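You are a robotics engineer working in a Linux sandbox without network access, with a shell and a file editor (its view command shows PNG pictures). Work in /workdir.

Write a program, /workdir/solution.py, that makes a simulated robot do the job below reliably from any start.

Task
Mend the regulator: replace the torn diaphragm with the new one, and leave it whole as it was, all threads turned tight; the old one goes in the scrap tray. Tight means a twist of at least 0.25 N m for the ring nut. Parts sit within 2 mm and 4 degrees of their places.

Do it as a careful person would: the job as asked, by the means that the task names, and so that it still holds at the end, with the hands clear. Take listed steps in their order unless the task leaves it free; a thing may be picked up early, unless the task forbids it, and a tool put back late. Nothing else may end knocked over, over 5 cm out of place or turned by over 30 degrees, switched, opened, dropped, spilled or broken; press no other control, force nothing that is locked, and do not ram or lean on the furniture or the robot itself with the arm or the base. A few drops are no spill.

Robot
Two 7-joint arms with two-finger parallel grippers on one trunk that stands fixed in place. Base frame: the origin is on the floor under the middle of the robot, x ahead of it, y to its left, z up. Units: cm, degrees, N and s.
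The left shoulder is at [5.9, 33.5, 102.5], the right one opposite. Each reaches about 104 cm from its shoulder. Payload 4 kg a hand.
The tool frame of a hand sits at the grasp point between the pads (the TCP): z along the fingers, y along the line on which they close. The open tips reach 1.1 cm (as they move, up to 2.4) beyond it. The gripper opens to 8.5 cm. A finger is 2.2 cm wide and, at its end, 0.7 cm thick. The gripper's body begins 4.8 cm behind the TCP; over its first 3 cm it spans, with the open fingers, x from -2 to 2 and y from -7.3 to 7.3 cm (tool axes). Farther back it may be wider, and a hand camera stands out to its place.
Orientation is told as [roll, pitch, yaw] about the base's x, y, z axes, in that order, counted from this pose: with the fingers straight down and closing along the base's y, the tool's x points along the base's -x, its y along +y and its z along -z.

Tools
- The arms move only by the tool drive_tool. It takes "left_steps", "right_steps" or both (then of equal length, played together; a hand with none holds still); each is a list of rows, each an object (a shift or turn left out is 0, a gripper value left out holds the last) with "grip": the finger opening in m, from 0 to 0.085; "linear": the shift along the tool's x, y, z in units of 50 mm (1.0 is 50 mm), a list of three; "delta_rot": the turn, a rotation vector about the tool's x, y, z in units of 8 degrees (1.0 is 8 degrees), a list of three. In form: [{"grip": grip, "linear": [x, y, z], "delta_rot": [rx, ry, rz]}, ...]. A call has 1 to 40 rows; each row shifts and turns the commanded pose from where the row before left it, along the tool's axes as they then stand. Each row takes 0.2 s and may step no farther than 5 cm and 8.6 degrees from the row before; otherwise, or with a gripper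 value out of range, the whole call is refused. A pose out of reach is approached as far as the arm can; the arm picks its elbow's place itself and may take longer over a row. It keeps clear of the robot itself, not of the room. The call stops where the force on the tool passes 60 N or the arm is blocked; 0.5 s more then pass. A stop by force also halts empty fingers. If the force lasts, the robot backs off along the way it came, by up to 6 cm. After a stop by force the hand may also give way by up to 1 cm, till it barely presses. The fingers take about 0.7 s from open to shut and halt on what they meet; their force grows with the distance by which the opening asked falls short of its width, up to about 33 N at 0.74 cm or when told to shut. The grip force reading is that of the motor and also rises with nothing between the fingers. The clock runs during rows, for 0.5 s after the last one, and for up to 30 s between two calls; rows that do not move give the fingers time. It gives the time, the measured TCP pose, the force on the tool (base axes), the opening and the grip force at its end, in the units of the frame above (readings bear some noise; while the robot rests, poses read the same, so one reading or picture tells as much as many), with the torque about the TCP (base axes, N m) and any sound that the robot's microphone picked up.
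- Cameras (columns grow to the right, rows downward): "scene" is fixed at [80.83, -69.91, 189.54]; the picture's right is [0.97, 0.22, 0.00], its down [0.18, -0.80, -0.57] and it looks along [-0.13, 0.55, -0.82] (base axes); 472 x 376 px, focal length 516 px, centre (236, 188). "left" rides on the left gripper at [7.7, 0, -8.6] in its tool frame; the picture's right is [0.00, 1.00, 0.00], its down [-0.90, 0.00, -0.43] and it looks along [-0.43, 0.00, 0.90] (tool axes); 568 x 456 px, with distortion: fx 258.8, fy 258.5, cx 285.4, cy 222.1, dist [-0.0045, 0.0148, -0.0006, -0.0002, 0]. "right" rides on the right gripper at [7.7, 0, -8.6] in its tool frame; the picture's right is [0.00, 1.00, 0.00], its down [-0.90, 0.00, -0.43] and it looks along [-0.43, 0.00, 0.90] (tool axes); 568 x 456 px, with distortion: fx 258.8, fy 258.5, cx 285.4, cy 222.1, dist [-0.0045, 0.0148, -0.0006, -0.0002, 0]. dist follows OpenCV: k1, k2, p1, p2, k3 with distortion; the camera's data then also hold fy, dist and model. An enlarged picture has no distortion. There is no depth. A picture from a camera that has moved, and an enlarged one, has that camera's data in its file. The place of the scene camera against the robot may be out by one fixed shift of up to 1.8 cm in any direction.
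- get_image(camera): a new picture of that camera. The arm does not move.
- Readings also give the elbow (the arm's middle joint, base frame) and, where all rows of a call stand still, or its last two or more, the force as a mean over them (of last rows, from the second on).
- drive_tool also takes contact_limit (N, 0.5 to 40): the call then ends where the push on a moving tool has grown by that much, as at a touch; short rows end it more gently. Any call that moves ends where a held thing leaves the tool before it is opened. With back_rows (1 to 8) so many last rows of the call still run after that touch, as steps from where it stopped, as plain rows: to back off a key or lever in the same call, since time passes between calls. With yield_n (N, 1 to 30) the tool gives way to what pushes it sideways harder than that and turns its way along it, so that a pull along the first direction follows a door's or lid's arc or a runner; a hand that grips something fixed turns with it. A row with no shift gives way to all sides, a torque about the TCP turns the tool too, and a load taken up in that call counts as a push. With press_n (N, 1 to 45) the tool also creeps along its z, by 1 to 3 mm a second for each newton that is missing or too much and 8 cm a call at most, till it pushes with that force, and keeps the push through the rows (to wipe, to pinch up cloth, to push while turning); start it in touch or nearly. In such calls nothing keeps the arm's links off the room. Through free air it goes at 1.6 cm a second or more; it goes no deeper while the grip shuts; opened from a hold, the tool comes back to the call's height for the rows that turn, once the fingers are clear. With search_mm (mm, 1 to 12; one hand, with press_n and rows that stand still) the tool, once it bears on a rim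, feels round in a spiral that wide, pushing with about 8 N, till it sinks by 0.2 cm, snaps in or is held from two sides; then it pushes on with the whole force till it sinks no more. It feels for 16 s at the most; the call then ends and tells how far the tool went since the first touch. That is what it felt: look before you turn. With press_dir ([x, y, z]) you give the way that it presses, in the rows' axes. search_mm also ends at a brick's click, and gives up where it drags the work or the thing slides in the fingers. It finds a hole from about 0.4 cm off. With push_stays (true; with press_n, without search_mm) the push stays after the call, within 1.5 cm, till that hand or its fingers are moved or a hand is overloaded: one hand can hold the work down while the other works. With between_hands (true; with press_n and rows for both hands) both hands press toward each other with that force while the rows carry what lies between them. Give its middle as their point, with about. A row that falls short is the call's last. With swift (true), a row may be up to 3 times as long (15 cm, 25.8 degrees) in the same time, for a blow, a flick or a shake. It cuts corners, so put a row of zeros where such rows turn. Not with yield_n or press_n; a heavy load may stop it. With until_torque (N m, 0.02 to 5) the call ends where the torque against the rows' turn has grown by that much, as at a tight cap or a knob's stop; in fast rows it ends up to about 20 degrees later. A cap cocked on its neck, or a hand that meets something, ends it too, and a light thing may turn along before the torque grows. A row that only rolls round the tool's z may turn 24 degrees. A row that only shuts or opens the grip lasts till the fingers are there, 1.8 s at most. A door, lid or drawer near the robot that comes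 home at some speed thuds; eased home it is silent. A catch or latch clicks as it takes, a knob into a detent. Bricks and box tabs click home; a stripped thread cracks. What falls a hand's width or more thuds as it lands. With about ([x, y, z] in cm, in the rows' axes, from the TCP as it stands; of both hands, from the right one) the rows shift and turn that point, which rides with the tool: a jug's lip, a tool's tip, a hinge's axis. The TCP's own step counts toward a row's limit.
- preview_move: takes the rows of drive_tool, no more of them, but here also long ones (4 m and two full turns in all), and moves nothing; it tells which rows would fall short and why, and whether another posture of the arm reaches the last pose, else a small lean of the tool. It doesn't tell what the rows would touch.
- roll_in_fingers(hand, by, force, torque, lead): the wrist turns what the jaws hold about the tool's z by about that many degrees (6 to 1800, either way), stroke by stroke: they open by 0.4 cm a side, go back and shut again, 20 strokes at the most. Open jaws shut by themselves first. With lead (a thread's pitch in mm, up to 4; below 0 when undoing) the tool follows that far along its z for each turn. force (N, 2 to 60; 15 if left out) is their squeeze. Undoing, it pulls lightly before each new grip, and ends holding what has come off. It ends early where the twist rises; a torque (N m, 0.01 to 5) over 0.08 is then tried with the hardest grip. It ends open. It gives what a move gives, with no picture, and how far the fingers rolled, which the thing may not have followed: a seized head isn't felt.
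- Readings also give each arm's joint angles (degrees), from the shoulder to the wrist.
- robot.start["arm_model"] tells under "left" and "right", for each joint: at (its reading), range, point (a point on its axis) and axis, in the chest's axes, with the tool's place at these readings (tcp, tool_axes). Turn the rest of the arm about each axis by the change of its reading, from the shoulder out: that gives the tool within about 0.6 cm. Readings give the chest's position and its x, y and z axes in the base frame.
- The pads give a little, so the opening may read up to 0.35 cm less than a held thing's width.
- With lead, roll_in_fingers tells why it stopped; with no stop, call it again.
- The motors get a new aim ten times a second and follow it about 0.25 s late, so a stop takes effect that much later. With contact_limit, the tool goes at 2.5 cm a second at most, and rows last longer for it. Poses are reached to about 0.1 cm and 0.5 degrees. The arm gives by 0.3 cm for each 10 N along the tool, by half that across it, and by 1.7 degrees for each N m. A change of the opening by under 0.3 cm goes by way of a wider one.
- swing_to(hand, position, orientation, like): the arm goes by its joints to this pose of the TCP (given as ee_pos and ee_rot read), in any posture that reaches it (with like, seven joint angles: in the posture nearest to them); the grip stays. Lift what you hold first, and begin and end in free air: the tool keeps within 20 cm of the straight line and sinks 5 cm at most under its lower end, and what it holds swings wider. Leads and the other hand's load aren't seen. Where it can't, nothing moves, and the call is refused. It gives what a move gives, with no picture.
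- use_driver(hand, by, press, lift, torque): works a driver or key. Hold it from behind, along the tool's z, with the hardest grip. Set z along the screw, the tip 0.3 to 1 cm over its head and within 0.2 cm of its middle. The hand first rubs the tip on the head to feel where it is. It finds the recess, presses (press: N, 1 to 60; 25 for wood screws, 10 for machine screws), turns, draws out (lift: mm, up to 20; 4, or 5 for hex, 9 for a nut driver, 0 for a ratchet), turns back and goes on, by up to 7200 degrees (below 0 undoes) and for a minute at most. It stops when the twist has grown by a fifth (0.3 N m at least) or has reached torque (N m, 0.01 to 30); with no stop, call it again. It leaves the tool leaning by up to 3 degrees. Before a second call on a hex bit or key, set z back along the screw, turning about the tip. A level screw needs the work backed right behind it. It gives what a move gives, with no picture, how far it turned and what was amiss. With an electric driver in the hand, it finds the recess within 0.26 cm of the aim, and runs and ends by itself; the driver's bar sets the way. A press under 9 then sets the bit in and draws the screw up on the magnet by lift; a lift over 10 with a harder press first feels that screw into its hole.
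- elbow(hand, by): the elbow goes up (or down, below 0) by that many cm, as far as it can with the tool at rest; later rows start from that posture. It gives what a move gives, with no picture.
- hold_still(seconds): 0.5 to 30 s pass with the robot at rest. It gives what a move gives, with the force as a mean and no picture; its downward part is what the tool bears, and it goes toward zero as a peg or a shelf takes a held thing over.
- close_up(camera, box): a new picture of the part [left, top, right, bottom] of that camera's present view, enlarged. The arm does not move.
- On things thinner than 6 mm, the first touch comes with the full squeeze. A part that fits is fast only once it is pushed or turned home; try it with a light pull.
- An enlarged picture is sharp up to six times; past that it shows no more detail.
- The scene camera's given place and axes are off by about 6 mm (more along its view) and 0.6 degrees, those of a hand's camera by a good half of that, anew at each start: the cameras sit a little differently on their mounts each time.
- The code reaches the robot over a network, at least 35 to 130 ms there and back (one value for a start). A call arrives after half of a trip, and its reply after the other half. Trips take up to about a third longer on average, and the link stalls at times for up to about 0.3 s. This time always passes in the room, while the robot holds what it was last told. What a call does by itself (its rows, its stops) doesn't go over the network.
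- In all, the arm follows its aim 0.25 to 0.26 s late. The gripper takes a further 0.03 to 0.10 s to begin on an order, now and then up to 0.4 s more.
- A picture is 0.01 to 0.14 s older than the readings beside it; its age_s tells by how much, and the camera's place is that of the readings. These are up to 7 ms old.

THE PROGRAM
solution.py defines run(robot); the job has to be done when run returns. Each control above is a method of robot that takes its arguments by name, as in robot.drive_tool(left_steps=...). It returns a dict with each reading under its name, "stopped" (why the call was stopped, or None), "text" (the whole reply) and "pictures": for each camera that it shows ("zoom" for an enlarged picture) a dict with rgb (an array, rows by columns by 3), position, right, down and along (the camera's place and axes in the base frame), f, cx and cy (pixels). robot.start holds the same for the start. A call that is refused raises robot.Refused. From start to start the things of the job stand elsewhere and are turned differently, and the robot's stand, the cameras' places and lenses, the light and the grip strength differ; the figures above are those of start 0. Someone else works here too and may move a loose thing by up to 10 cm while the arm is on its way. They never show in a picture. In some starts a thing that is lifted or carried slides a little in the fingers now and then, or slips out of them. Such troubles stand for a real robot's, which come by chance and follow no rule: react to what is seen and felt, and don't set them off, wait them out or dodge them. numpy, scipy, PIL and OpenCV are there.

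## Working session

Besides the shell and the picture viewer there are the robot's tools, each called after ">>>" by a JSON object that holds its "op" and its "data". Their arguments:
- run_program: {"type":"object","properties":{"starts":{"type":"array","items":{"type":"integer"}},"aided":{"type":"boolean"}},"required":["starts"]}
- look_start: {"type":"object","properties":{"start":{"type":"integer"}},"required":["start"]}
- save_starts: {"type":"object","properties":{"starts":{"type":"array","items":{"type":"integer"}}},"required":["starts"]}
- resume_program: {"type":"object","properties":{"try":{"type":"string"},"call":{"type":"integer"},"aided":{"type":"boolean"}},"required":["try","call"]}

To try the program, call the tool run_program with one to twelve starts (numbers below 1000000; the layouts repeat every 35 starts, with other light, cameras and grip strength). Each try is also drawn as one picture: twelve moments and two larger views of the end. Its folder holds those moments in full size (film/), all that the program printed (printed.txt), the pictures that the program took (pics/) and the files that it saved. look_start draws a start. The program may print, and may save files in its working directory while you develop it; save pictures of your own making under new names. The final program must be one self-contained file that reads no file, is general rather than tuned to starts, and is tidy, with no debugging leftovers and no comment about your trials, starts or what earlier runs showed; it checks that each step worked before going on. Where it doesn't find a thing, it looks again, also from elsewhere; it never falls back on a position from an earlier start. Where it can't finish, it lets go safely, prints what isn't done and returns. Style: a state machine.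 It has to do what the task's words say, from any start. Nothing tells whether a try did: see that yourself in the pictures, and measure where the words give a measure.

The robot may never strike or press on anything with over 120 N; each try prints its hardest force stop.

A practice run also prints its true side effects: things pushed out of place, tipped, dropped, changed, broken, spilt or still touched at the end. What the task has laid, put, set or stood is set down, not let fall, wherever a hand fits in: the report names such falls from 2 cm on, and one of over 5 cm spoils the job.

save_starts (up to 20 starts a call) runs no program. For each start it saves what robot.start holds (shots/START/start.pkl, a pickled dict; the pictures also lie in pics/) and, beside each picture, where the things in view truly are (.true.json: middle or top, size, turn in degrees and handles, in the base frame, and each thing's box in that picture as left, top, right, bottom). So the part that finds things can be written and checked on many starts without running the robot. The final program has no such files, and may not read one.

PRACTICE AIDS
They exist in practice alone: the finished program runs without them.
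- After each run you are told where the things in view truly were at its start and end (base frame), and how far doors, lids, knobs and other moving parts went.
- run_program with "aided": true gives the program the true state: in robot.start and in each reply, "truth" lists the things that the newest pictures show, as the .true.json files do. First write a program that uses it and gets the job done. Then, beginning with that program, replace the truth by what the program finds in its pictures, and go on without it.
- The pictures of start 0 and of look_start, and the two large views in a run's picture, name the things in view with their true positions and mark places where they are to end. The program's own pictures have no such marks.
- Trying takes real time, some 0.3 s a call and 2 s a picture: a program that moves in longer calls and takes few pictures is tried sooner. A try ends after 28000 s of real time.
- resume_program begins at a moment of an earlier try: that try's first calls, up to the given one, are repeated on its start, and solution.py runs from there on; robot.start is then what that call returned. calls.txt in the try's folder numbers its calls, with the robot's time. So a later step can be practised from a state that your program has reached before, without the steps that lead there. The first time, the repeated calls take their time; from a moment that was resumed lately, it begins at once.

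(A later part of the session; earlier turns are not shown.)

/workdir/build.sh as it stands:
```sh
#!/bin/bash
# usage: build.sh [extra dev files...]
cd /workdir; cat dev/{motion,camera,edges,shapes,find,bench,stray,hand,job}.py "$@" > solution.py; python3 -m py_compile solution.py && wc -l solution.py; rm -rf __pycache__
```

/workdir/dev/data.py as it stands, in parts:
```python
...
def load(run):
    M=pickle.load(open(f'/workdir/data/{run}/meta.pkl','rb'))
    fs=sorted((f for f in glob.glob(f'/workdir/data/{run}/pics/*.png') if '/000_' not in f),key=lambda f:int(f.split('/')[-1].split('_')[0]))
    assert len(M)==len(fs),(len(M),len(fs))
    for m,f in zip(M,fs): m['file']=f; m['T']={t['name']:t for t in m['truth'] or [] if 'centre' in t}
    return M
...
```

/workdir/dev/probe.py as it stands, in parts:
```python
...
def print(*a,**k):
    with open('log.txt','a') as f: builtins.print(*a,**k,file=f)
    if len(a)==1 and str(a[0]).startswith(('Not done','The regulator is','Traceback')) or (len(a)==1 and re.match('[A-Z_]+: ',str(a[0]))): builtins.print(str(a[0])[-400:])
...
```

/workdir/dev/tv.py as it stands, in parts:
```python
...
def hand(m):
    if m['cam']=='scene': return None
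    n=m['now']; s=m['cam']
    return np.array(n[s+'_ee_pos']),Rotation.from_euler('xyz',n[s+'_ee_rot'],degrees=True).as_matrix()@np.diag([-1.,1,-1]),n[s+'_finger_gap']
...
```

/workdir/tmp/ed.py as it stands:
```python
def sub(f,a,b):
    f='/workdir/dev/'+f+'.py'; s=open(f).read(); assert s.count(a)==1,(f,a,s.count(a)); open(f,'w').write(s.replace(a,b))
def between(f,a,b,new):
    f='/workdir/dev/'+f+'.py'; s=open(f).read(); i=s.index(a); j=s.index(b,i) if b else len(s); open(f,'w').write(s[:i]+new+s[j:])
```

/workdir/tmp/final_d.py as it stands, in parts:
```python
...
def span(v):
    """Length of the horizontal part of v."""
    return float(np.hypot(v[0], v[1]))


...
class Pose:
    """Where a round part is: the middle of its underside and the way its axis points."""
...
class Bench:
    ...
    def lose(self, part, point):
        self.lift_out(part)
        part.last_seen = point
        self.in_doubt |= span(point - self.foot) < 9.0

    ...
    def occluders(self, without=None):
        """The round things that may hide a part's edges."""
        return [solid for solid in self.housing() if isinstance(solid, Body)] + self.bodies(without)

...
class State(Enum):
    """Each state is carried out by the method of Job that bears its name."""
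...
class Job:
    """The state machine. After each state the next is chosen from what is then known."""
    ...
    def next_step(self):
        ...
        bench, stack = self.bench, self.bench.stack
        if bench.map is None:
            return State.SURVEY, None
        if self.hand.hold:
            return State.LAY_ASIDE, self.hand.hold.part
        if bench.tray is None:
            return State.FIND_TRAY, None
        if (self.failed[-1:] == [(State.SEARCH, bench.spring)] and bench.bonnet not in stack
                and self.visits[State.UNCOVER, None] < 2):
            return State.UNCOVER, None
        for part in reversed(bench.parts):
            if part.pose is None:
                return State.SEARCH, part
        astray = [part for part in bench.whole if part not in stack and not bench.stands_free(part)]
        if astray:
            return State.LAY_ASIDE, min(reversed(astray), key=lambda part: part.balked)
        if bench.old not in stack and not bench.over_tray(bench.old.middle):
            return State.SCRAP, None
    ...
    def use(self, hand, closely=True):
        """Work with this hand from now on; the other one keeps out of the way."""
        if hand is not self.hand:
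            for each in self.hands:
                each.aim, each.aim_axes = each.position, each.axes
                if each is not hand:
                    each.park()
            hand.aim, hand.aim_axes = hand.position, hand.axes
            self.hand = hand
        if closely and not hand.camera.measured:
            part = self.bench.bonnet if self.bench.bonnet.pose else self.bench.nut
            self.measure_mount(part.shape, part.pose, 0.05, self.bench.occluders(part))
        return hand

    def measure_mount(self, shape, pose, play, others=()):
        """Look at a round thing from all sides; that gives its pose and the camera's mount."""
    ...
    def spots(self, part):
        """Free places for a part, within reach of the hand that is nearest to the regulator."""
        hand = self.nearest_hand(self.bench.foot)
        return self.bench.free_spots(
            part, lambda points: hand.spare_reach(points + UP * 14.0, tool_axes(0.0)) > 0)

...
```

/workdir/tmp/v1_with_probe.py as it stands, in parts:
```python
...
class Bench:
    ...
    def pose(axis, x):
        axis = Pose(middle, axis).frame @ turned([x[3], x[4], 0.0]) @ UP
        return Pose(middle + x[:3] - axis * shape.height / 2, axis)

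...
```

```bash
cd /workdir; grep -v "^    roll" data/070_start30067/log.txt | sed -n 17,62p | cut -c1-200; cd tmp; python3 - <<'E'
import pickle
M=pickle.load(open('/workdir/data/070_start30067/meta.pkl','rb'))
last=None
for i,m in enumerate(M[:60]):
    T={t['name']:t for t in m['truth'] or [] if 'centre' in t}
    b=T.get('bonnet'); 
    if i>18: print(i+1,m['now']['t'],m['tag'],m['cam'],b and (b['centre'],b['tilt'],b['yaw']),m['bench']['poses']['bonnet'] and m['bench']['poses']['bonnet'][0].round(1))
E
ls ../data/070_start30067/pics/*.png | sed -n 24,48p | xargs -n1 basename | tr '\n' ' '; sed -n '/^class Camera/,$p' ../dev/camera.py
```

```text
    slot 135.0 true -45.0
150 LAY_ASIDE ring nut
    drop right [66.27  1.89 74.02] slant 0 lean 0 twist 126
    lower -0.03
    fit#20 ring nut 1 q 0.90 d [0.04 0.02 0.  ] tilt 0.0 err [-0.08  0.03  0.02] 
164 LAY_ASIDE bonnet
    take right bonnet w 3.0 lean0 -0 tool lean 0
    gap 2.95
    drop right [70.27 -6.11 74.02] slant 0 lean 0 twist 67
    lower -0.02
    fit#21 bonnet 1 q 0.87 d [ 0.02 -0.02  0.  ] tilt 0.0 err [ 0.04 -0.02  0.02] 
185 LAY_ASIDE spring
  SABOTAGE spring tilt 40
    take right spring w 1.9 lean0 15 tool lean 15
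    gap 1.91
    drop right [65.27 -8.11 74.02] slant 15 lean 25 twist 127
  (sabotage) the spring is not in the fingers
207 SEARCH spring
  LOCATE#26 spring at [ 60.56 -15.41  74.52] -> (array([ 60.02, -15.44,  74.92]), 'tilt 90') true ([60.1, -15.5, 75.0], 90) 0.7s
228 LAY_ASIDE spring
    take right spring w 1.9 lean0 70 tool lean 20
    gap 1.91
    drop right [65.27 -8.11 74.02] slant 70 lean 70 twist 40
    lower -0.13
    fit#27 spring 1 q 0.77 d [-0.05 -0.14  0.  ] tilt 0.0  
254 SCRAP 
  SABOTAGE spring tilt -28
    fit#28 spring 1 q 0.83 d [-0.03  0.09  0.  ] tilt 0.0  
    take right spring w 1.9 lean0 -0 tool lean 0
    gap 1.96
    drop right [65.27 -8.11 74.02] slant -0 lean 28 twist -23
  (sabotage) the spring is not in the fingers
278 SEARCH spring
  LOCATE#33 spring at [74.1  -1.5  74.52] -> None true ([62.2, -30.0, 75.0], 90) 0.8s
    fit#43 bonnet 7 q 0.00 d [0. 0. 0.] tilt 0.0 err [-4.56 -6.22  0.02] [0. 0. 0. 0. 0. 0.]
SEARCH: the close views do not agree
328 UNCOVER 
    fit#53 bonnet 7 q 0.00 d [0. 0. 0.] tilt 0.0 err [-4.56 -6.22  0.02] [0. 0. 0. 0. 0. 0.]
UNCOVER: the close views do not agree
359 SEARCH spring
  LOCATE#58 spring at [73.99 -1.46 74.52] -> None true ([62.2, -30.0, 75.0], 90) 0.8s
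    fit#68 bonnet 7 q 0.00 d [0. 0. 0.] tilt 0.0 err [-4.56 -6.22  0.02] [0. 0. 0. 0. 0. 0.]
SEARCH: the close views do not agree
423 UNCOVER 
    fit#78 bonnet 7 q 0.00 d [0. 0. 0.] tilt 0.0 err [-4.56 -6.22  0.02] [0. 0. 0. 0. 0. 0.]
UNCOVER: the close views do not agree
20 163.6 LAY_ASIDE ring nut right ([57.3, -2.1, 82.3], 0, -45.0) [57.3 -2.1 79.9]
21 185.2 LAY_ASIDE bonnet right ([70.2, -6.0, 76.4], 0, 15.0) [70.2 -6.  74. ]
22 211.7 SEARCH spring right ([70.2, -6.0, 76.4], 0, 15.0) [70.2 -6.  74. ]
23 214.3 SEARCH spring right ([70.2, -6.0, 76.4], 0, 15.0) [70.2 -6.  74. ]
24 219.2 SEARCH spring right ([70.2, -6.0, 76.4], 0, 15.0) [70.2 -6.  74. ]
25 223.9 SEARCH spring right ([70.2, -6.0, 76.4], 0, 15.0) [70.2 -6.  74. ]
26 228.4 SEARCH spring right ([70.2, -6.0, 76.4], 0, 15.0) [70.2 -6.  74. ]
27 254.2 LAY_ASIDE spring right None [70.2 -6.  74. ]
28 259.9 SCRAP  right None [70.2 -6.  74. ]
29 280.2 SEARCH spring right ([74.8, 0.2, 76.4], 0, 16.0) [70.2 -6.  74. ]
30 282.9 SEARCH spring right ([74.8, 0.2, 76.4], 0, 16.0) [70.2 -6.  74. ]
31 286.2 SEARCH spring right ([74.8, 0.2, 76.4], 0, 16.0) [70.2 -6.  74. ]
32 289.6 SEARCH spring right ([74.8, 0.2, 76.4], 0, 16.0) [70.2 -6.  74. ]
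33 292.2 SEARCH spring right ([74.8, 0.2, 76.4], 0, 16.0) [70.2 -6.  74. ]
34 304.5 SEARCH spring left ([74.8, 0.2, 76.4], 0, 16.0) [70.2 -6.  74. ]
35 304.5 SEARCH spring left ([74.8, 0.2, 76.4], 0, 16.0) [70.2 -6.  74. ]
36 308.5 SEARCH spring left ([74.8, 0.2, 76.4], 0, 16.0) [70.2 -6.  74. ]
37 312.1 SEARCH spring left ([74.8, 0.2, 76.4], 0, 16.0) [70.2 -6.  74. ]
38 312.1 SEARCH spring left ([74.8, 0.2, 76.4], 0, 16.0) [70.2 -6.  74. ]
39 317.5 SEARCH spring left ([74.8, 0.2, 76.4], 0, 16.0) [70.2 -6.  74. ]
40 320.8 SEARCH spring left ([74.8, 0.2, 76.4], 0, 16.0) [70.2 -6.  74. ]
41 325.1 SEARCH spring left ([74.8, 0.2, 76.4], 0, 16.0) [70.2 -6.  74. ]
42 325.1 SEARCH spring left ([74.8, 0.2, 76.4], 0, 16.0) [70.2 -6.  74. ]
43 328.3 SEARCH spring left ([74.8, 0.2, 76.4], 0, 16.0) [70.2 -6.  74. ]
44 334.2 UNCOVER  left ([74.8, 0.2, 76.4], 0, 16.0) [70.2 -6.  74. ]
45 334.2 UNCOVER  left ([74.8, 0.2, 76.4], 0, 16.0) [70.2 -6.  74. ]
46 338.2 UNCOVER  left ([74.8, 0.2, 76.4], 0, 16.0) [70.2 -6.  74. ]
47 342.6 UNCOVER  left ([74.8, 0.2, 76.4], 0, 16.0) [70.2 -6.  74. ]
48 342.6 UNCOVER  left ([74.8, 0.2, 76.4], 0, 16.0) [70.2 -6.  74. ]
49 348.0 UNCOVER  left ([74.8, 0.2, 76.4], 0, 16.0) [70.2 -6.  74. ]
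50 351.4 UNCOVER  left ([74.8, 0.2, 76.4], 0, 16.0) [70.2 -6.  74. ]
51 355.8 UNCOVER  left ([74.8, 0.2, 76.4], 0, 16.0) [70.2 -6.  74. ]
52 355.8 UNCOVER  left ([74.8, 0.2, 76.4], 0, 16.0) [70.2 -6.  74. ]
53 359.1 UNCOVER  left ([74.8, 0.2, 76.4], 0, 16.0) [70.2 -6.  74. ]
54 371.9 SEARCH spring right ([74.8, 0.2, 76.4], 0, 16.0) [70.2 -6.  74. ]
55 374.0 SEARCH spring right ([74.8, 0.2, 76.4], 0, 16.0) [70.2 -6.  74. ]
56 377.5 SEARCH spring right ([74.8, 0.2, 76.4], 0, 16.0) [70.2 -6.  74. ]
57 380.9 SEARCH spring right ([74.8, 0.2, 76.4], 0, 16.0) [70.2 -6.  74. ]
58 384.3 SEARCH spring right ([74.8, 0.2, 76.4], 0, 16.0) [70.2 -6.  74. ]
59 398.1 SEARCH spring left ([74.8, 0.2, 76.4], 0, 16.0) [70.2 -6.  74. ]
60 398.1 SEARCH spring left ([74.8, 0.2, 76.4], 0, 16.0) [70.2 -6.  74. ]
132_zoom.png 150_right.png 153_right.png 157_zoom.png 160_zoom.png 163_zoom.png 179_zoom.png 183_zoom.png 201_right.png 204_right.png 207_zoom.png 211_zoom.png 215_zoom.png 220_zoom.png 221_left.png 225_zoom.png 228_zoom.png 229_left.png 232_zoom.png 235_zoom.png 240_zoom.png 241_left.png 244_zoom.png 247_zoom.png 248_left.png class Camera:
    """The camera on a hand. Its place follows from the tool's, with a mount that is measured."""

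    def __init__(self, link, arm):
        self.link, self.arm = link, arm
        self.lens = View(link.now["pictures"][arm.side])
        self.offset = arm.axes.T @ (self.lens.position - arm.position)
        self.turn = arm.axes.T @ self.lens.axes
        self.mount = np.zeros(6)
        self.measured = False

    def view(self, picture):
        point, axes = self.arm.position, self.arm.axes
        right, down, along = (axes @ self.turn).T
        picture = dict(picture, position=point + axes @ self.offset,
                       right=right, down=down, along=along)
        return View(picture, self.mount, (point, axes, self.arm.gap))

    def wide(self):
        reply = self.link.call("get_image", camera=self.arm.side)
        return self.view(reply["pictures"][self.arm.side])

    def close(self, point, radius):
        """An enlarged picture of what lies within `radius` of the point."""
        local = (self.arm.axes.T @ (point - self.arm.position) - self.offset) @ self.turn
        scale = self.lens.f / max(local[2], 3.0)
        half = np.minimum(radius * scale * np.array([1.25, 1.0]), self.lens.size / 2 - 1)
        middle = np.clip(self.lens.centre + scale * local[:2], half, self.lens.size - half)
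        box = np.concatenate([middle - half, middle + half]).astype(int).tolist()
        reply = self.link.call("close_up", camera=self.arm.side, box=box)
        return self.view(reply["pictures"]["zoom"])
```

```bash
cd /workdir && python3 - <<'E'
import cv2,numpy as np
fs=['132_zoom','153_right','204_right','220_zoom','221_left','225_zoom']
t=[]
for f in fs:
    im=cv2.resize(cv2.imread(f'data/070_start30067/pics/{f}.png'),(426,342),interpolation=cv2.INTER_AREA); cv2.putText(im,f,(2,14),0,.5,(0,0,255),1); t.append(im)
cv2.imwrite('tmp/a.png',np.vstack([np.hstack(t[:3]),np.hstack(t[3:])]))
E
grep -h " 7 q" data/*/log.txt | grep -v "ring nut 7" | awk '{print $2,$5}' | sort | uniq -c | sort -k3 | head -40;  grep -h "ring nut 7 q" data/*/log.txt | awk '{split($1,a,"#"); if (a[2]>16) print}' | cut -c1-150 | head; cat dev/shapes.py
```

```text
      6 bonnet 0.00
      1 bonnet 0.01
      1 bonnet 0.56
      1 bonnet 0.59
      1 bonnet 0.66
      1 bonnet 0.69
      2 bonnet 0.70
      3 bonnet 0.71
      3 bonnet 0.73
      2 bonnet 0.74
      7 bonnet 0.75
      5 bonnet 0.76
     15 bonnet 0.77
     10 bonnet 0.78
     17 bonnet 0.79
     15 bonnet 0.80
     11 bonnet 0.81
     13 bonnet 0.82
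      3 bonnet 0.83
      2 bonnet 0.84
      2 bonnet 0.85


NUT = Shape(tiers=((0.0, 1.3, 2.5, 2.73), (1.3, 1.58, 1.64, 2.73)),
            rings=((2.785, 1.62, 0.0, ANY), (2.825, 0.1, 0.0, WARMER), (1.57, 1.625, 0.0, ANY),
                   (2.55, -0.01, 0.0, ANY)))
BONNET = Shape(tiers=((0.0, 0.68, 0.0, 2.04), (0.68, 4.12, 0.0, 1.43), (4.12, 4.44, 0.0, 1.2),
                      (4.44, 4.6, 0.0, 0.62)),
               rings=((2.11, 0.44, 0.0, WARMER), (2.075, 0.72, 0.0, ANY), (1.465, 4.15, 0.0, ANY),
                      (1.247, 4.47, 0.0, ANY), (0.673, 4.635, 0.0, COOLER),
                      (2.09, -0.01, 0.0, ANY), (1.3, -0.01, 0.0, ANY)),
               walls=((1.48, 1.0, 3.7, ANY),))
SPRING = Shape(tiers=((0.0, 2.9, 0.74, 0.9), (2.9, 3.4, 0.8, 0.84)),
               rings=((0.835, 3.15, 0.06, LIGHTER), (0.835, 3.15, -0.06, DARKER),
                      (0.835, 0.25, -0.12, DARKER)),
               walls=((0.955, 0.4, 2.8, ANY),))
DISC = Shape(tiers=((0.0, 0.35, 0.0, 2.02), (0.35, 0.49, 0.0, 1.28), (0.49, 2.2, 0.0, 0.54)),
             rings=((2.06, 0.385, 0.0, WARMER), (1.33, 0.52, 0.0, COOLER), (0.49, 2.17, 0.1, ANY),
                    (2.06, -0.01, 0.0, WARMER)))
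TORN = Shape(DISC.tiers, tuple(ring[:3] + (ANY,) for ring in DISC.rings))
NECK = Shape(tiers=((-1.5, 0.88, 2.24, 2.42),), rings=())
PORTS = Shape(tiers=((-6.1, 6.1, 0.0, 1.25),), rings=())
BOLT = Shape(tiers=((0.5, 1.0, 0.0, 0.6),), rings=())
WHOLE_TOP = NUT.with_part(BONNET, 0.5)
```

View /workdir/tmp/a.png

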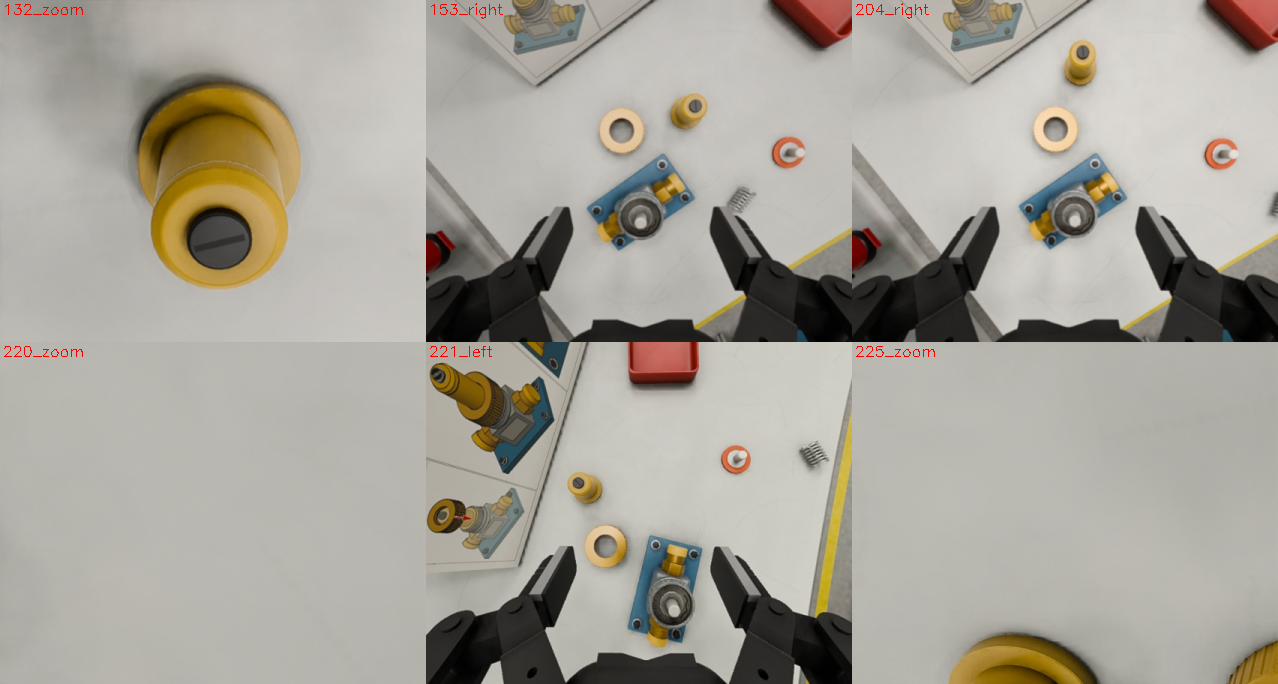

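```bash
cd /workdir/tmp && cat > e.py <<'E'
from ed import *
sub('job','''        if closely and not hand.camera.measured:
            part = self.bench.bonnet if self.bench.bonnet.pose else self.bench.nut
            self.measure_mount(part.shape, part.pose, 0.05, self.bench.occluders(part))
        return hand
''','''        mark = self.bench.bonnet if self.bench.bonnet.pose else self.bench.nut
        if closely and mark.pose and not hand.camera.measured:
            try:
                self.measure_mount(mark.shape, mark.pose, 0.05, self.bench.occluders(mark))
            except Trouble:
                if mark not in self.bench.stack:  # it may have been moved
                    self.bench.lose(mark, mark.pose.base)
                raise
        return hand
''')
sub('job','''                and self.visits[State.UNCOVER, None] < 2):
''','''                and bench.bonnet.pose and self.visits[State.UNCOVER, None] < 2):
''')
E
python3 e.py; cd /workdir; ./build.sh && cp solution.py tmp/final_d.py && cp dev/{motion,camera,edges,shapes,find,bench,stray,hand,job}.py tmp/dev_final_d/ && awk 'length>100' solution.py
cat > tmp/plan.py <<'E'
STOP=False; STARTS={0:[0,0,0]}
PLANS={0:[('spring','tilt',40),('spring','tilt',-28)]}
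_mm=Job.measure_mount
def mm(self,*a,**k):
    r=_mm(self,*a,**k); print('  MOUNT',self.hand.side,self.hand.camera.mount); return r
Job.measure_mount=mm
E
./build.sh dev/probe.py dev/tumble.py tmp/plan.py
```

```text
2286 solution.py
2445 solution.py
```

>>> {"op": "run_program", "data": {"starts": [30067], "aided": true}}

```text
start 30067: the program ran to its end; ended at 719 s after 460 calls; force stops 0; side effects: none; picture: runs/071_start30067/film.png
truly, at the start (base frame, cm): diaphragm middle [67.4, -20.6, 75.1], turned 65.0 degrees; bonnet middle [57.3, -2.1, 82.3], turned -45.0 degrees; ring nut middle [57.3, -2.1, 80.2], turned -45.0 degrees; scrap tray top [88.1, -20.4, 74.4], turned -30.0 degrees
truly, at the end (base frame, cm): bonnet middle [57.3, -2.1, 82.3], turned -45.0 degrees; ring nut middle [57.3, -2.1, 80.2], turned -42.0 degrees; torn diaphragm middle [88.1, -20.3, 75.5], turned -60.0 degrees; scrap tray top [88.1, -20.5, 74.4], turned -30.0 degrees
truly, parts that move: brown kit box inner wall turns from 90 (shut) to 0 (open) degrees: 0 at the start, 0 to 0 on the way, 0 at the end; brown kit box wall top turns from 90 (shut) to 0 (open) degrees: -0 at the start, -0 to -0 on the way, -0 at the end; brown kit box right front ear turns from 90 (shut) to 0 (open) degrees: -0 at the start, -0 to -0 on the way, -0 at the end; brown kit box front wall turns from 90 (shut) to 0 (open) degrees: -0 at the start, -0 to -0 on the way, -0 at the end; brown kit box left front ear turns from 90 (shut) to 0 (open) degrees: -0 at the start, -0 to -0 on the way, -0 at the end
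FIT: the new diaphragm is not in the fingers
FIT: the ring nut is not in the fingers
The regulator is mended.
```

```bash
cd /workdir && cp tmp/final_d.py solution.py; ./keep.sh 071; grep -v -E "^    (roll|gap)| [13] q 0.[0-5]" data/071_start30067/log.txt | cut -c1-190 | sed -n 12,160p
```

```text
4.2G
/dev/vda        252G   12G   71G  14% /
    fit#18 diaphragm 1 q 0.93 d [-0.01  0.01  0.  ] tilt 178.4 err [-0.01  0.01  0.38] 
  LOCATE#18 new diaphragm at [ 67.33 -20.42  74.57] -> (array([ 67.4 , -20.58,  75.12]), 'tilt 0') true ([67.4, -20.6, 75.1], 0) 1.7s
60 UNSCREW 
    slot 135.0 true -45.0
146 LAY_ASIDE ring nut
    drop right [66.27  1.87 74.07] slant 0 lean 0 twist 126
    lower -0.01
    fit#20 ring nut 1 q 0.90 d [ 0.06 -0.02  0.  ] tilt 0.0 err [0.03 0.02 0.07] 
158 LAY_ASIDE bonnet
    take right bonnet w 3.0 lean0 -0 tool lean 0
    drop right [70.27 -6.13 74.07] slant 0 lean 0 twist 37
    lower -0.03
    fit#21 bonnet 1 q 0.82 d [ 0.03 -0.01  0.  ] tilt 0.0 err [0.06 0.03 0.07] 
179 LAY_ASIDE spring
  SABOTAGE spring tilt 40
    take right spring w 1.9 lean0 15 tool lean 15
    drop right [65.27 -8.13 74.07] slant 15 lean 25 twist -128
  (sabotage) the spring is not in the fingers
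201 SEARCH spring
  LOCATE#26 spring at [64.73 -9.64 74.57] -> (array([64.68, -9.64, 74.97]), 'tilt 90') true ([64.8, -9.7, 75.0], 90) 0.7s
223 LAY_ASIDE spring
    take right spring w 1.9 lean0 60 tool lean 30
    drop right [65.27 -8.13 74.07] slant 60 lean 60 twist 34
    lower -0.08
    fit#27 spring 1 q 0.71 d [-0.05 -0.1   0.  ] tilt 0.0 err [-0.04 -0.13  0.07] 
252 SCRAP 
  SABOTAGE spring tilt -28
    fit#28 spring 1 q 0.81 d [-0.02  0.11  0.  ] tilt 0.0 err [-0.06 -0.01  0.07] 
    take right spring w 1.9 lean0 -0 tool lean 0
    drop right [65.27 -8.13 74.07] slant -0 lean 28 twist -23
  (sabotage) the spring is not in the fingers
274 SEARCH spring
  LOCATE#33 spring at [65.97 -7.9  74.57] -> (array([66.07, -8.28, 75.77]), 'tilt 0') true ([66.1, -8.3, 75.7], 0) 0.7s
294 SCRAP 
    take right torn diaphragm w 1.2 lean0 25 tool lean 25
    drop right [ 88.   -20.33  74.47] slant 25 lean 25 twist 6
    drop right [ 88.06 -20.33  74.47] slant 25 lean 25 twist 6
    lower -0.02
    fit#35 torn diaphragm 1 q 0.97 d [ 0.   -0.01  0.  ] tilt 0.0 err [-0.01  0.05  0.07] 
322 FIT new diaphragm
    fit#36 diaphragm 1 q 0.92 d [0.02 0.01 0.  ] tilt 0.0 err [0.02 0.03 0.07] 
    take right new diaphragm w 1.2 lean0 -0 tool lean 0
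    fit#37 diaphragm 1 q 0.67 d [ 0.02  0.   -0.06] tilt 0.0 err [0.04 0.01 0.01] 
    drop right [57.27 -2.13 79.57] slant -0 lean 0 twist -16
   ! 333.3 ['stopped in row 11 (right hand): the held thing left the tool; the commanded pose is now the measured one']
FIT: the new diaphragm is not in the fingers
337 SEARCH new diaphragm
    fit#42 diaphragm 3 q 0.82 d [ 0.   -0.01 -0.03] tilt 0.6 err [-0.06  0.05  0.04] 
    fit#42 diaphragm 1 q 0.85 d [ 0. -0. -0.] tilt 0.6 err [-0.05  0.05  0.04] 
    fit#42 diaphragm 1 q 0.83 d [-0.01 -0.01  0.  ] tilt 0.6 err [-0.07  0.03  0.04] 
    fit#42 diaphragm 1 q 0.85 d [ 0.01  0.03 -0.  ] tilt 0.6 err [-0.04  0.07  0.03] 
    fit#42 diaphragm 3 q 0.74 d [-0.   -0.02 -0.03] tilt 178.1 err [-0.06  0.03  0.39] 
    fit#42 diaphragm 1 q 0.75 d [ 0. -0. -0.] tilt 178.1 err [-0.06  0.03  0.39] 
    fit#42 diaphragm 1 q 0.95 d [-0.01 -0.    0.  ] tilt 178.1 err [-0.07  0.03  0.39] 
  LOCATE#42 new diaphragm at [ 63.89 -14.15  74.57] -> (array([ 63.95, -14.35,  75.14]), 'tilt 1') true ([64.0, -14.4, 75.1], 0) 1.7s
357 FIT new diaphragm
    fit#43 diaphragm 1 q 0.94 d [ 0.01 -0.01  0.  ] tilt 0.0 err [-0.04  0.04  0.07] 
    take right new diaphragm w 1.2 lean0 -0 tool lean 0
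    fit#44 diaphragm 1 q 0.81 d [ 0.   -0.01 -0.08] tilt 0.0 err [-0.03  0.02 -0.01] 
    drop right [57.27 -2.13 79.57] slant 0 lean 0 twist 14
    fit#45 diaphragm 1 q 0.80 d [-0.02 -0.03 -0.47] tilt 0.3 err [-0.03 -0.05 -0.01] 
    lower 0.62
    fit#46 diaphragm 1 q 0.91 d [0.05 0.02 0.02] tilt 0.4 err [0.   0.05 0.03] 
    fit#47 diaphragm 1 q 0.88 d [-0.04  0.02  0.01] tilt 0.2 err [ 0.03 -0.01  0.08] 
383 FIT spring
    fit#48 spring 1 q 0.76 d [ 0.05 -0.1   0.  ] tilt 0.0 err [ 0.02 -0.08  0.07] 
    take right spring w 1.9 lean0 -0 tool lean 0
    drop right [57.27 -2.13 80.17] slant -0 lean 0 twist -16
    lower -0.02
    fit#49 spring 1 q 0.70 d [0.02 0.1  0.  ] tilt 0.0 err [-0.11 -0.03  0.07] 
406 FIT bonnet
    fit#50 bonnet 1 q 0.70 d [-0.01 -0.01  0.  ] tilt 0.0 err [0.05 0.02 0.07] 
    take right bonnet w 3.0 lean0 -0 tool lean 0
    fit#51 bonnet 1 q 0.60 d [-0.06 -0.05 -0.05] tilt 0.0 err [-0.02 -0.    0.02] 
    drop right [57.27 -2.13 79.97] slant -0 lean 0 twist -1
    fit#52 bonnet 1 q 0.65 d [-0.11 -0.07 -0.11] tilt 0.0 err [-0.07 -0.08 -0.08] 
    lower 0.19
    fit#53 bonnet 1 q 0.78 d [0.03 0.   0.05] tilt 0.2 err [-0.03  0.03  0.03] 
    fit#54 bonnet 1 q 0.86 d [0.02 0.08 0.03] tilt 0.1 err [-0.01  0.05  0.1 ] 
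434 ALIGN 
    slot 165.0 true -14.0
    slot 135.0 true -44.0
    fit#57 bonnet 1 q 0.88 d [0.04 0.06 0.04] tilt 0.4 err [0.01 0.03 0.11] 
449 FIT ring nut
    fit#58 ring nut 1 q 0.75 d [ 0.01 -0.02  0.  ] tilt 0.0 err [0.04 0.01 0.07] 
    take right ring nut w 5.7 lean0 -0 tool lean 0
    fit#59 ring nut 1 q 0.88 d [-0.1  -0.05 -0.21] tilt 0.0 err [-0.06 -0.05 -0.13] 
    drop right [57.27 -2.13 80.07] slant -0 lean 0 twist -1
   ! 460.3 ['stopped in row 9 (right hand): the held thing left the tool; the commanded pose is now the measured one']
FIT: the ring nut is not in the fingers
464 SEARCH ring nut
    fit#71 bonnet 7 q 0.81 d [ 0.04  0.03 -0.  ] tilt 0.0 err [0.01 0.01 0.07] [-0.13 -0.15  0.23  0.65 -0.14 -0.24]
  MOUNT left [-0.13 -0.15  0.23  0.65 -0.14 -0.24]
    fit#74 ring nut 3 q 0.84 d [ 0.03  0.01 -0.06] tilt 0.9 err [0.02 0.02 0.02] 
    fit#74 ring nut 1 q 0.85 d [-0.01  0.01 -0.  ] tilt 0.9 err [0.01 0.03 0.02] 
    fit#74 ring nut 1 q 0.77 d [-0.  0.  0.] tilt 0.9 err [0.02 0.02 0.02] 
    fit#74 ring nut 1 q 0.85 d [ 0.01 -0.    0.  ] tilt 0.9 err [0.03 0.02 0.02] 
    fit#74 ring nut 3 q 0.79 d [-0.22  0.12 -0.11] tilt 0.2 err [0.04 0.01 0.01] 
    fit#74 ring nut 1 q 0.86 d [-0.    0.01  0.  ] tilt 0.2 err [0.04 0.02 0.01] 
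    fit#74 ring nut 1 q 0.78 d [-0.   -0.01 -0.  ] tilt 0.2 err [0.04 0.   0.01] 
    fit#74 ring nut 1 q 0.88 d [ 0.01 -0.    0.  ] tilt 0.2 err [0.05 0.01 0.02] 
  LOCATE#74 ring nut at [64.64 -0.51 74.57] -> (array([65.24, -0.48, 74.8 ]), 'tilt 0') true ([65.2, -0.5, 74.8], 0) 2.8s
523 LAY_ASIDE ring nut
    fit#75 ring nut 1 q 0.79 d [ 0.03 -0.    0.  ] tilt 0.0 err [0.07 0.01 0.07] 
    take left ring nut w 5.7 lean0 -0 tool lean 0
    drop left [66.27  1.87 74.07] slant 0 lean 0 twist 42
    lower 0.01
542 SEARCH ring nut
    fit#80 ring nut 3 q 0.84 d [ 0.03  0.01 -0.05] tilt 1.2 err [-0.02 -0.03  0.03] 
    fit#80 ring nut 1 q 0.90 d [-0.    0.01  0.  ] tilt 1.2 err [-0.02 -0.02  0.03] 
    fit#80 ring nut 1 q 0.81 d [-0.   -0.01 -0.  ] tilt 1.2 err [-0.02 -0.04  0.03] 
    fit#80 ring nut 1 q 0.86 d [-0. -0.  0.] tilt 1.2 err [-0.02 -0.03  0.03] 
    fit#80 ring nut 3 q 0.86 d [-0.14  0.06 -0.01] tilt 1.4 err [-0.02 -0.02  0.03] 
    fit#80 ring nut 1 q 0.87 d [-0.    0.01  0.  ] tilt 1.4 err [-0.02 -0.01  0.03] 
    fit#80 ring nut 1 q 0.85 d [-0.   -0.01 -0.  ] tilt 1.4 err [-0.02 -0.04  0.03] 
    fit#80 ring nut 1 q 0.89 d [-0. -0.  0.] tilt 1.4 err [-0.02 -0.02  0.03] 
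  LOCATE#80 ring nut at [66.32  1.94 74.57] -> (array([66.3 ,  1.77, 74.82]), 'tilt 1') true ([66.3, 1.8, 74.8], 0) 2.7s
563 RECHECK bonnet
    fit#83 bonnet 3 q 0.63 d [ 0.05  0.03 -0.07] tilt 0.4 err [0.02 0.   0.  ] 
    fit#83 bonnet 1 q 0.71 d [-0.   -0.01 -0.  ] tilt 0.4 err [ 0.01 -0.01 -0.  ] 
    fit#83 bonnet 1 q 0.75 d [ 0.02 -0.    0.  ] tilt 0.4 err [ 0.04 -0.    0.  ] 
  LOCATE#83 bonnet at [57.27 -2.13 83.57] -> (array([57.31, -2.08, 82.2 ]), 'tilt 0') true ([57.3, -2.1, 82.3], 0) 3.2s
582 ALIGN 
    slot 136.0 true -44.0
    fit#85 bonnet 1 q 0.86 d [0.06 0.   0.14] tilt 0.1 err [ 0.03 -0.02  0.21] 
599 FIT ring nut
    fit#86 ring nut 1 q 0.76 d [-0.  0.  0.] tilt 0.0 err [-0.01 -0.03  0.07] 
    take right ring nut w 5.7 lean0 -0 tool lean 0
    fit#87 ring nut 1 q 0.92 d [-0.06 -0.03 -0.18] tilt 0.0 err [-0.12 -0.04 -0.11] 
    drop right [57.27 -2.13 80.07] slant -0 lean 0 twist -1
    fit#88 ring nut 1 q 0.91 d [-0.03 -0.03 -0.16] tilt 0.0 err [-0.02 -0.02 -0.12] 
    lower 0.04
    fit#89 ring nut 1 q 0.81 d [ 0.02  0.02 -0.04] tilt 0.3 err [-0.01 -0.01  0.03] 
623 TIGHTEN 
    fit#90 ring nut 1 q 0.88 d [0.   0.02 0.09] tilt 0.0 err [-0.03 -0.01  0.16] 
708 CHECK 
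    fit#92 torn diaphragm 1 q 1.00 d [-0.03  0.    0.  ] tilt 0.0 err [-0.04  0.05  0.07] 
713 DONE 
The regulator is mended.
cpu 34
```

```bash
cd /workdir && python3 - <<'E'
import pickle,numpy as np
np.set_printoptions(precision=1,suppress=True,linewidth=200)
for r in ('070','071'):
    M=pickle.load(open(f'/workdir/data/{r}_start30067/meta.pkl','rb'))
    for i in (25,26,27,28): print(r,i+1,M[i]['now']['t'],[(t['name'],t['centre']) for t in M[i]['truth'] if 'centre' in t and t['name'] in('bonnet','spring')])
for a in pickle.load(open('/workdir/data/070_start30067/aims.pkl','rb')):
    if 228<a[0]<281: print(a[0],a[2],a[4],a[-1])
E
cat > tmp/plan.py <<'E'


_mm=Job.measure_mount
def mm(self,*a,**k):
    r=_mm(self,*a,**k); print('  MOUNT',self.hand.side,self.hand.camera.mount); return r
Job.measure_mount=mm
_next7=Job.next_step; ONCE=[1]
def next7(self):
    s=_next7(self); b=self.bench
    if ONCE and s==(State.LAY_ASIDE,b.spring):
        ONCE.clear(); true=b.bonnet.pose.base
        b.bonnet.pose=Pose(next(p for p in self.spots(b.bonnet) if span(p-true)>6.5).copy()); print('  SABOTAGE belief',true,b.bonnet.pose.base)
        for h in self.hands: h.camera.measured=False; h.camera.mount[:]=0
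    return s
Job.next_step=next7
E
./build.sh dev/probe.py tmp/plan.py
```

```text
070 26 228.4 [('spring', [60.1, -15.5, 75.0]), ('bonnet', [70.2, -6.0, 76.4])]
070 27 254.2 []
070 28 259.9 []
070 29 280.2 [('spring', [62.2, -30.0, 75.0]), ('bonnet', [74.8, 0.2, 76.4])]
071 26 223.3 [('spring', [64.8, -9.7, 75.0]), ('bonnet', [70.2, -6.1, 76.4])]
071 27 252.5 [('spring', [65.3, -8.1, 75.7]), ('bonnet', [70.2, -6.1, 76.4])]
071 28 257.1 [('spring', [65.3, -8.1, 75.7]), ('bonnet', [70.2, -6.1, 76.4])]
071 29 277.4 [('spring', [66.1, -8.3, 75.7]), ('bonnet', [70.2, -6.1, 76.4])]
228.4 SEARCH spring [ 60.  -14.8  83.5] [ 24.1  45.    5.6  79.6   0.6  53.2 117.5]
235.3 LAY_ASIDE spring [ 62.7 -16.3  82.8] [ 21.4  66.6  33.5  41.6 -36.4  97.3 -26.1]
236.1 LAY_ASIDE spring [ 62.6 -16.2  82. ] [ 21.6  67.   33.2  42.3 -36.4  96.3 -25.8]
237.0 LAY_ASIDE spring [ 61.8 -16.   79.6] [ 22.5  67.5  32.7  46.3 -36.4  92.5 -24.5]
238.8 LAY_ASIDE spring [ 60.9 -15.6  76.9] [ 24.2  68.5  33.9  50.2 -38.1  88.9 -22.8]
239.9 LAY_ASIDE spring [ 60.9 -15.6  76.9] [ 24.2  68.5  33.9  50.3 -38.1  88.8 -22.8]
241.2 LAY_ASIDE spring [ 60.9 -15.5  79.2] [ 24.3  66.7  33.9  49.7 -37.3  90.9 -23.6]
245.1 LAY_ASIDE spring [ 64.6 -10.   79.3] [-41.4  92.9 -67.1  99.9 -33.    3.3 131.2]
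245.8 LAY_ASIDE spring [64.4 -9.9 78.5] [-41.5  94.1 -67.1  99.9 -32.3   2.9 131.6]
249.3 LAY_ASIDE spring [64.3 -9.8 76.5] [-41.5  96.7 -66.5  98.7 -30.5   3.2 132.1]
250.7 LAY_ASIDE spring [ 62.4 -13.7  78. ] [-47.1  93.6 -65.  102.9 -29.7   5.4 131. ]
251.4 LAY_ASIDE spring [ 62.3 -13.7  79.5] [-47.2  91.6 -65.6 103.9 -30.3   5.2 129.7]
254.2 LAY_ASIDE spring [ 63.  -12.8  79.4] [ 17.7  48.6   7.1  83.5 -25.9  41.3  68.3]
256.1 SCRAP  [ 63.  -12.9  80.7] [ 17.7  47.5   7.4  83.  -25.4  42.8  67.7]
259.2 SCRAP  [60.7 -5.4 81.1] [ 57.6  56.8  48.3  78.5 -33.4  51.7 -38.9]
259.9 SCRAP  [60.7 -5.5 79.5] [ 57.7  58.4  48.4  79.1 -35.3  50.3 -37.9]
260.8 SCRAP  [60.5 -5.5 81.5] [ 58.2  56.6  49.3  78.9 -34.1  52.1 -38.4]
262.4 SCRAP  [65.2 -8.2 83. ] [ 36.2  59.1  34.7  56.2 -30.7  72.6  -6.4]
263.9 SCRAP  [65.3 -8.2 80.7] [ 36.1  60.9  34.   57.  -31.1  70.2  -6.2]
265.6 SCRAP  [65.1 -8.2 77.6] [ 36.5  63.1  34.3  58.6 -32.9  67.1  -5.1]
266.8 SCRAP  [65.2 -8.1 77.6] [ 36.5  63.   34.3  58.6 -32.9  67.1  -5.1]
268.0 SCRAP  [65.1 -8.1 79.7] [ 36.5  61.5  34.5  57.9 -32.   69.2  -5.7]
269.3 SCRAP  [64.4 -8.2 79.9] [ 56.5  54.   46.2  95.4 -57.6  24.8  16.7]
270.3 SCRAP  [64.4 -8.1 78.7] [ 55.7  54.9  44.5  95.5 -58.5  23.4  17.5]
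271.4 SCRAP  [64.4 -8.1 78.6] [ 55.7  54.9  44.5  95.5 -58.5  23.4  17.5]
276.3 SCRAP  [64.4 -8.1 78.7] [ 55.7  54.9  44.5  95.5 -58.5  23.4  17.5]
277.5 SCRAP  [62.1 -8.1 82.5] [ 59.9  50.2  48.6  98.8 -54.8  25.8  14.8]
278.5 SEARCH spring [62.1 -8.2 85.6] [ 61.9  48.   52.5  97.8 -51.   29.9  11.7]
280.2 SEARCH spring [ 66.8 -17.7  90. ] [ 31.   41.6  36.6  84.4 -45.1  49.9  55.9]
2390 solution.py
```

>>> {"op": "run_program", "data": {"starts": [30078,30045], "aided": true}}

```text
start 30078: the program ran to its end; ended at 666 s after 411 calls; force stops 0; side effects: none; picture: runs/072_start30078/film.png
truly, at the start (base frame, cm): diaphragm middle [67.9, 16.2, 75.1], turned -125.0 degrees; bonnet middle [64.3, 4.9, 82.3], turned -45.0 degrees; ring nut middle [64.3, 4.9, 80.2], turned -45.0 degrees; scrap tray top [73.4, -14.8, 74.4], turned 131.0 degrees; scrap tray middle [73.4, -14.8, 75.2], turned 131.0 degrees
truly, at the end (base frame, cm): bonnet middle [64.4, 5.0, 82.3], turned -46.0 degrees; ring nut middle [64.3, 4.9, 80.2], turned -40.0 degrees; torn diaphragm middle [73.4, -14.9, 75.5], turned -45.0 degrees; scrap tray top [73.5, -14.8, 74.4], turned 131.0 degrees
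truly, parts that move: brown kit box inner wall turns from 90 (shut) to 0 (open) degrees: 0 at the start, 0 to 0 on the way, 0 at the end; brown kit box wall top turns from 90 (shut) to 0 (open) degrees: -0 at the start, -0 to -0 on the way, -0 at the end
LAY_ASIDE: the bonnet is not in the fingers
LAY_ASIDE: the close views do not agree
FIT: the bonnet is not in the fingers
The regulator is mended.

start 30045: the program ran to its end; ended at 544 s after 334 calls; force stops 0; side effects: none; picture: runs/072_start30045/film.png
truly, at the start (base frame, cm): diaphragm middle [67.1, 33.1, 75.1], turned 69.0 degrees; bonnet middle [52.0, 44.0, 82.3], turned 0.0 degrees; ring nut middle [52.0, 44.0, 80.2], turned 0.0 degrees; scrap tray top [66.5, 46.6, 74.4], turned 137.0 degrees; scrap tray middle [66.5, 46.6, 75.2], turned 137.0 degrees; regulator leaflet middle [75.3, 72.4, 87.3], turned 7.0 degrees
truly, at the end (base frame, cm): bonnet middle [52.0, 44.0, 82.3], turned 0.0 degrees; ring nut middle [52.0, 44.0, 80.2], turned 173.0 degrees; torn diaphragm middle [66.4, 46.6, 75.5], turned 0.0 degrees; scrap tray top [66.5, 46.6, 74.4], turned 137.0 degrees
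truly, parts that move: brown kit box inner wall turns from 90 (shut) to 0 (open) degrees: 0 at the start, 0 to 0 on the way, 0 at the end
LAY_ASIDE: the close views do not agree
The regulator is mended.
```

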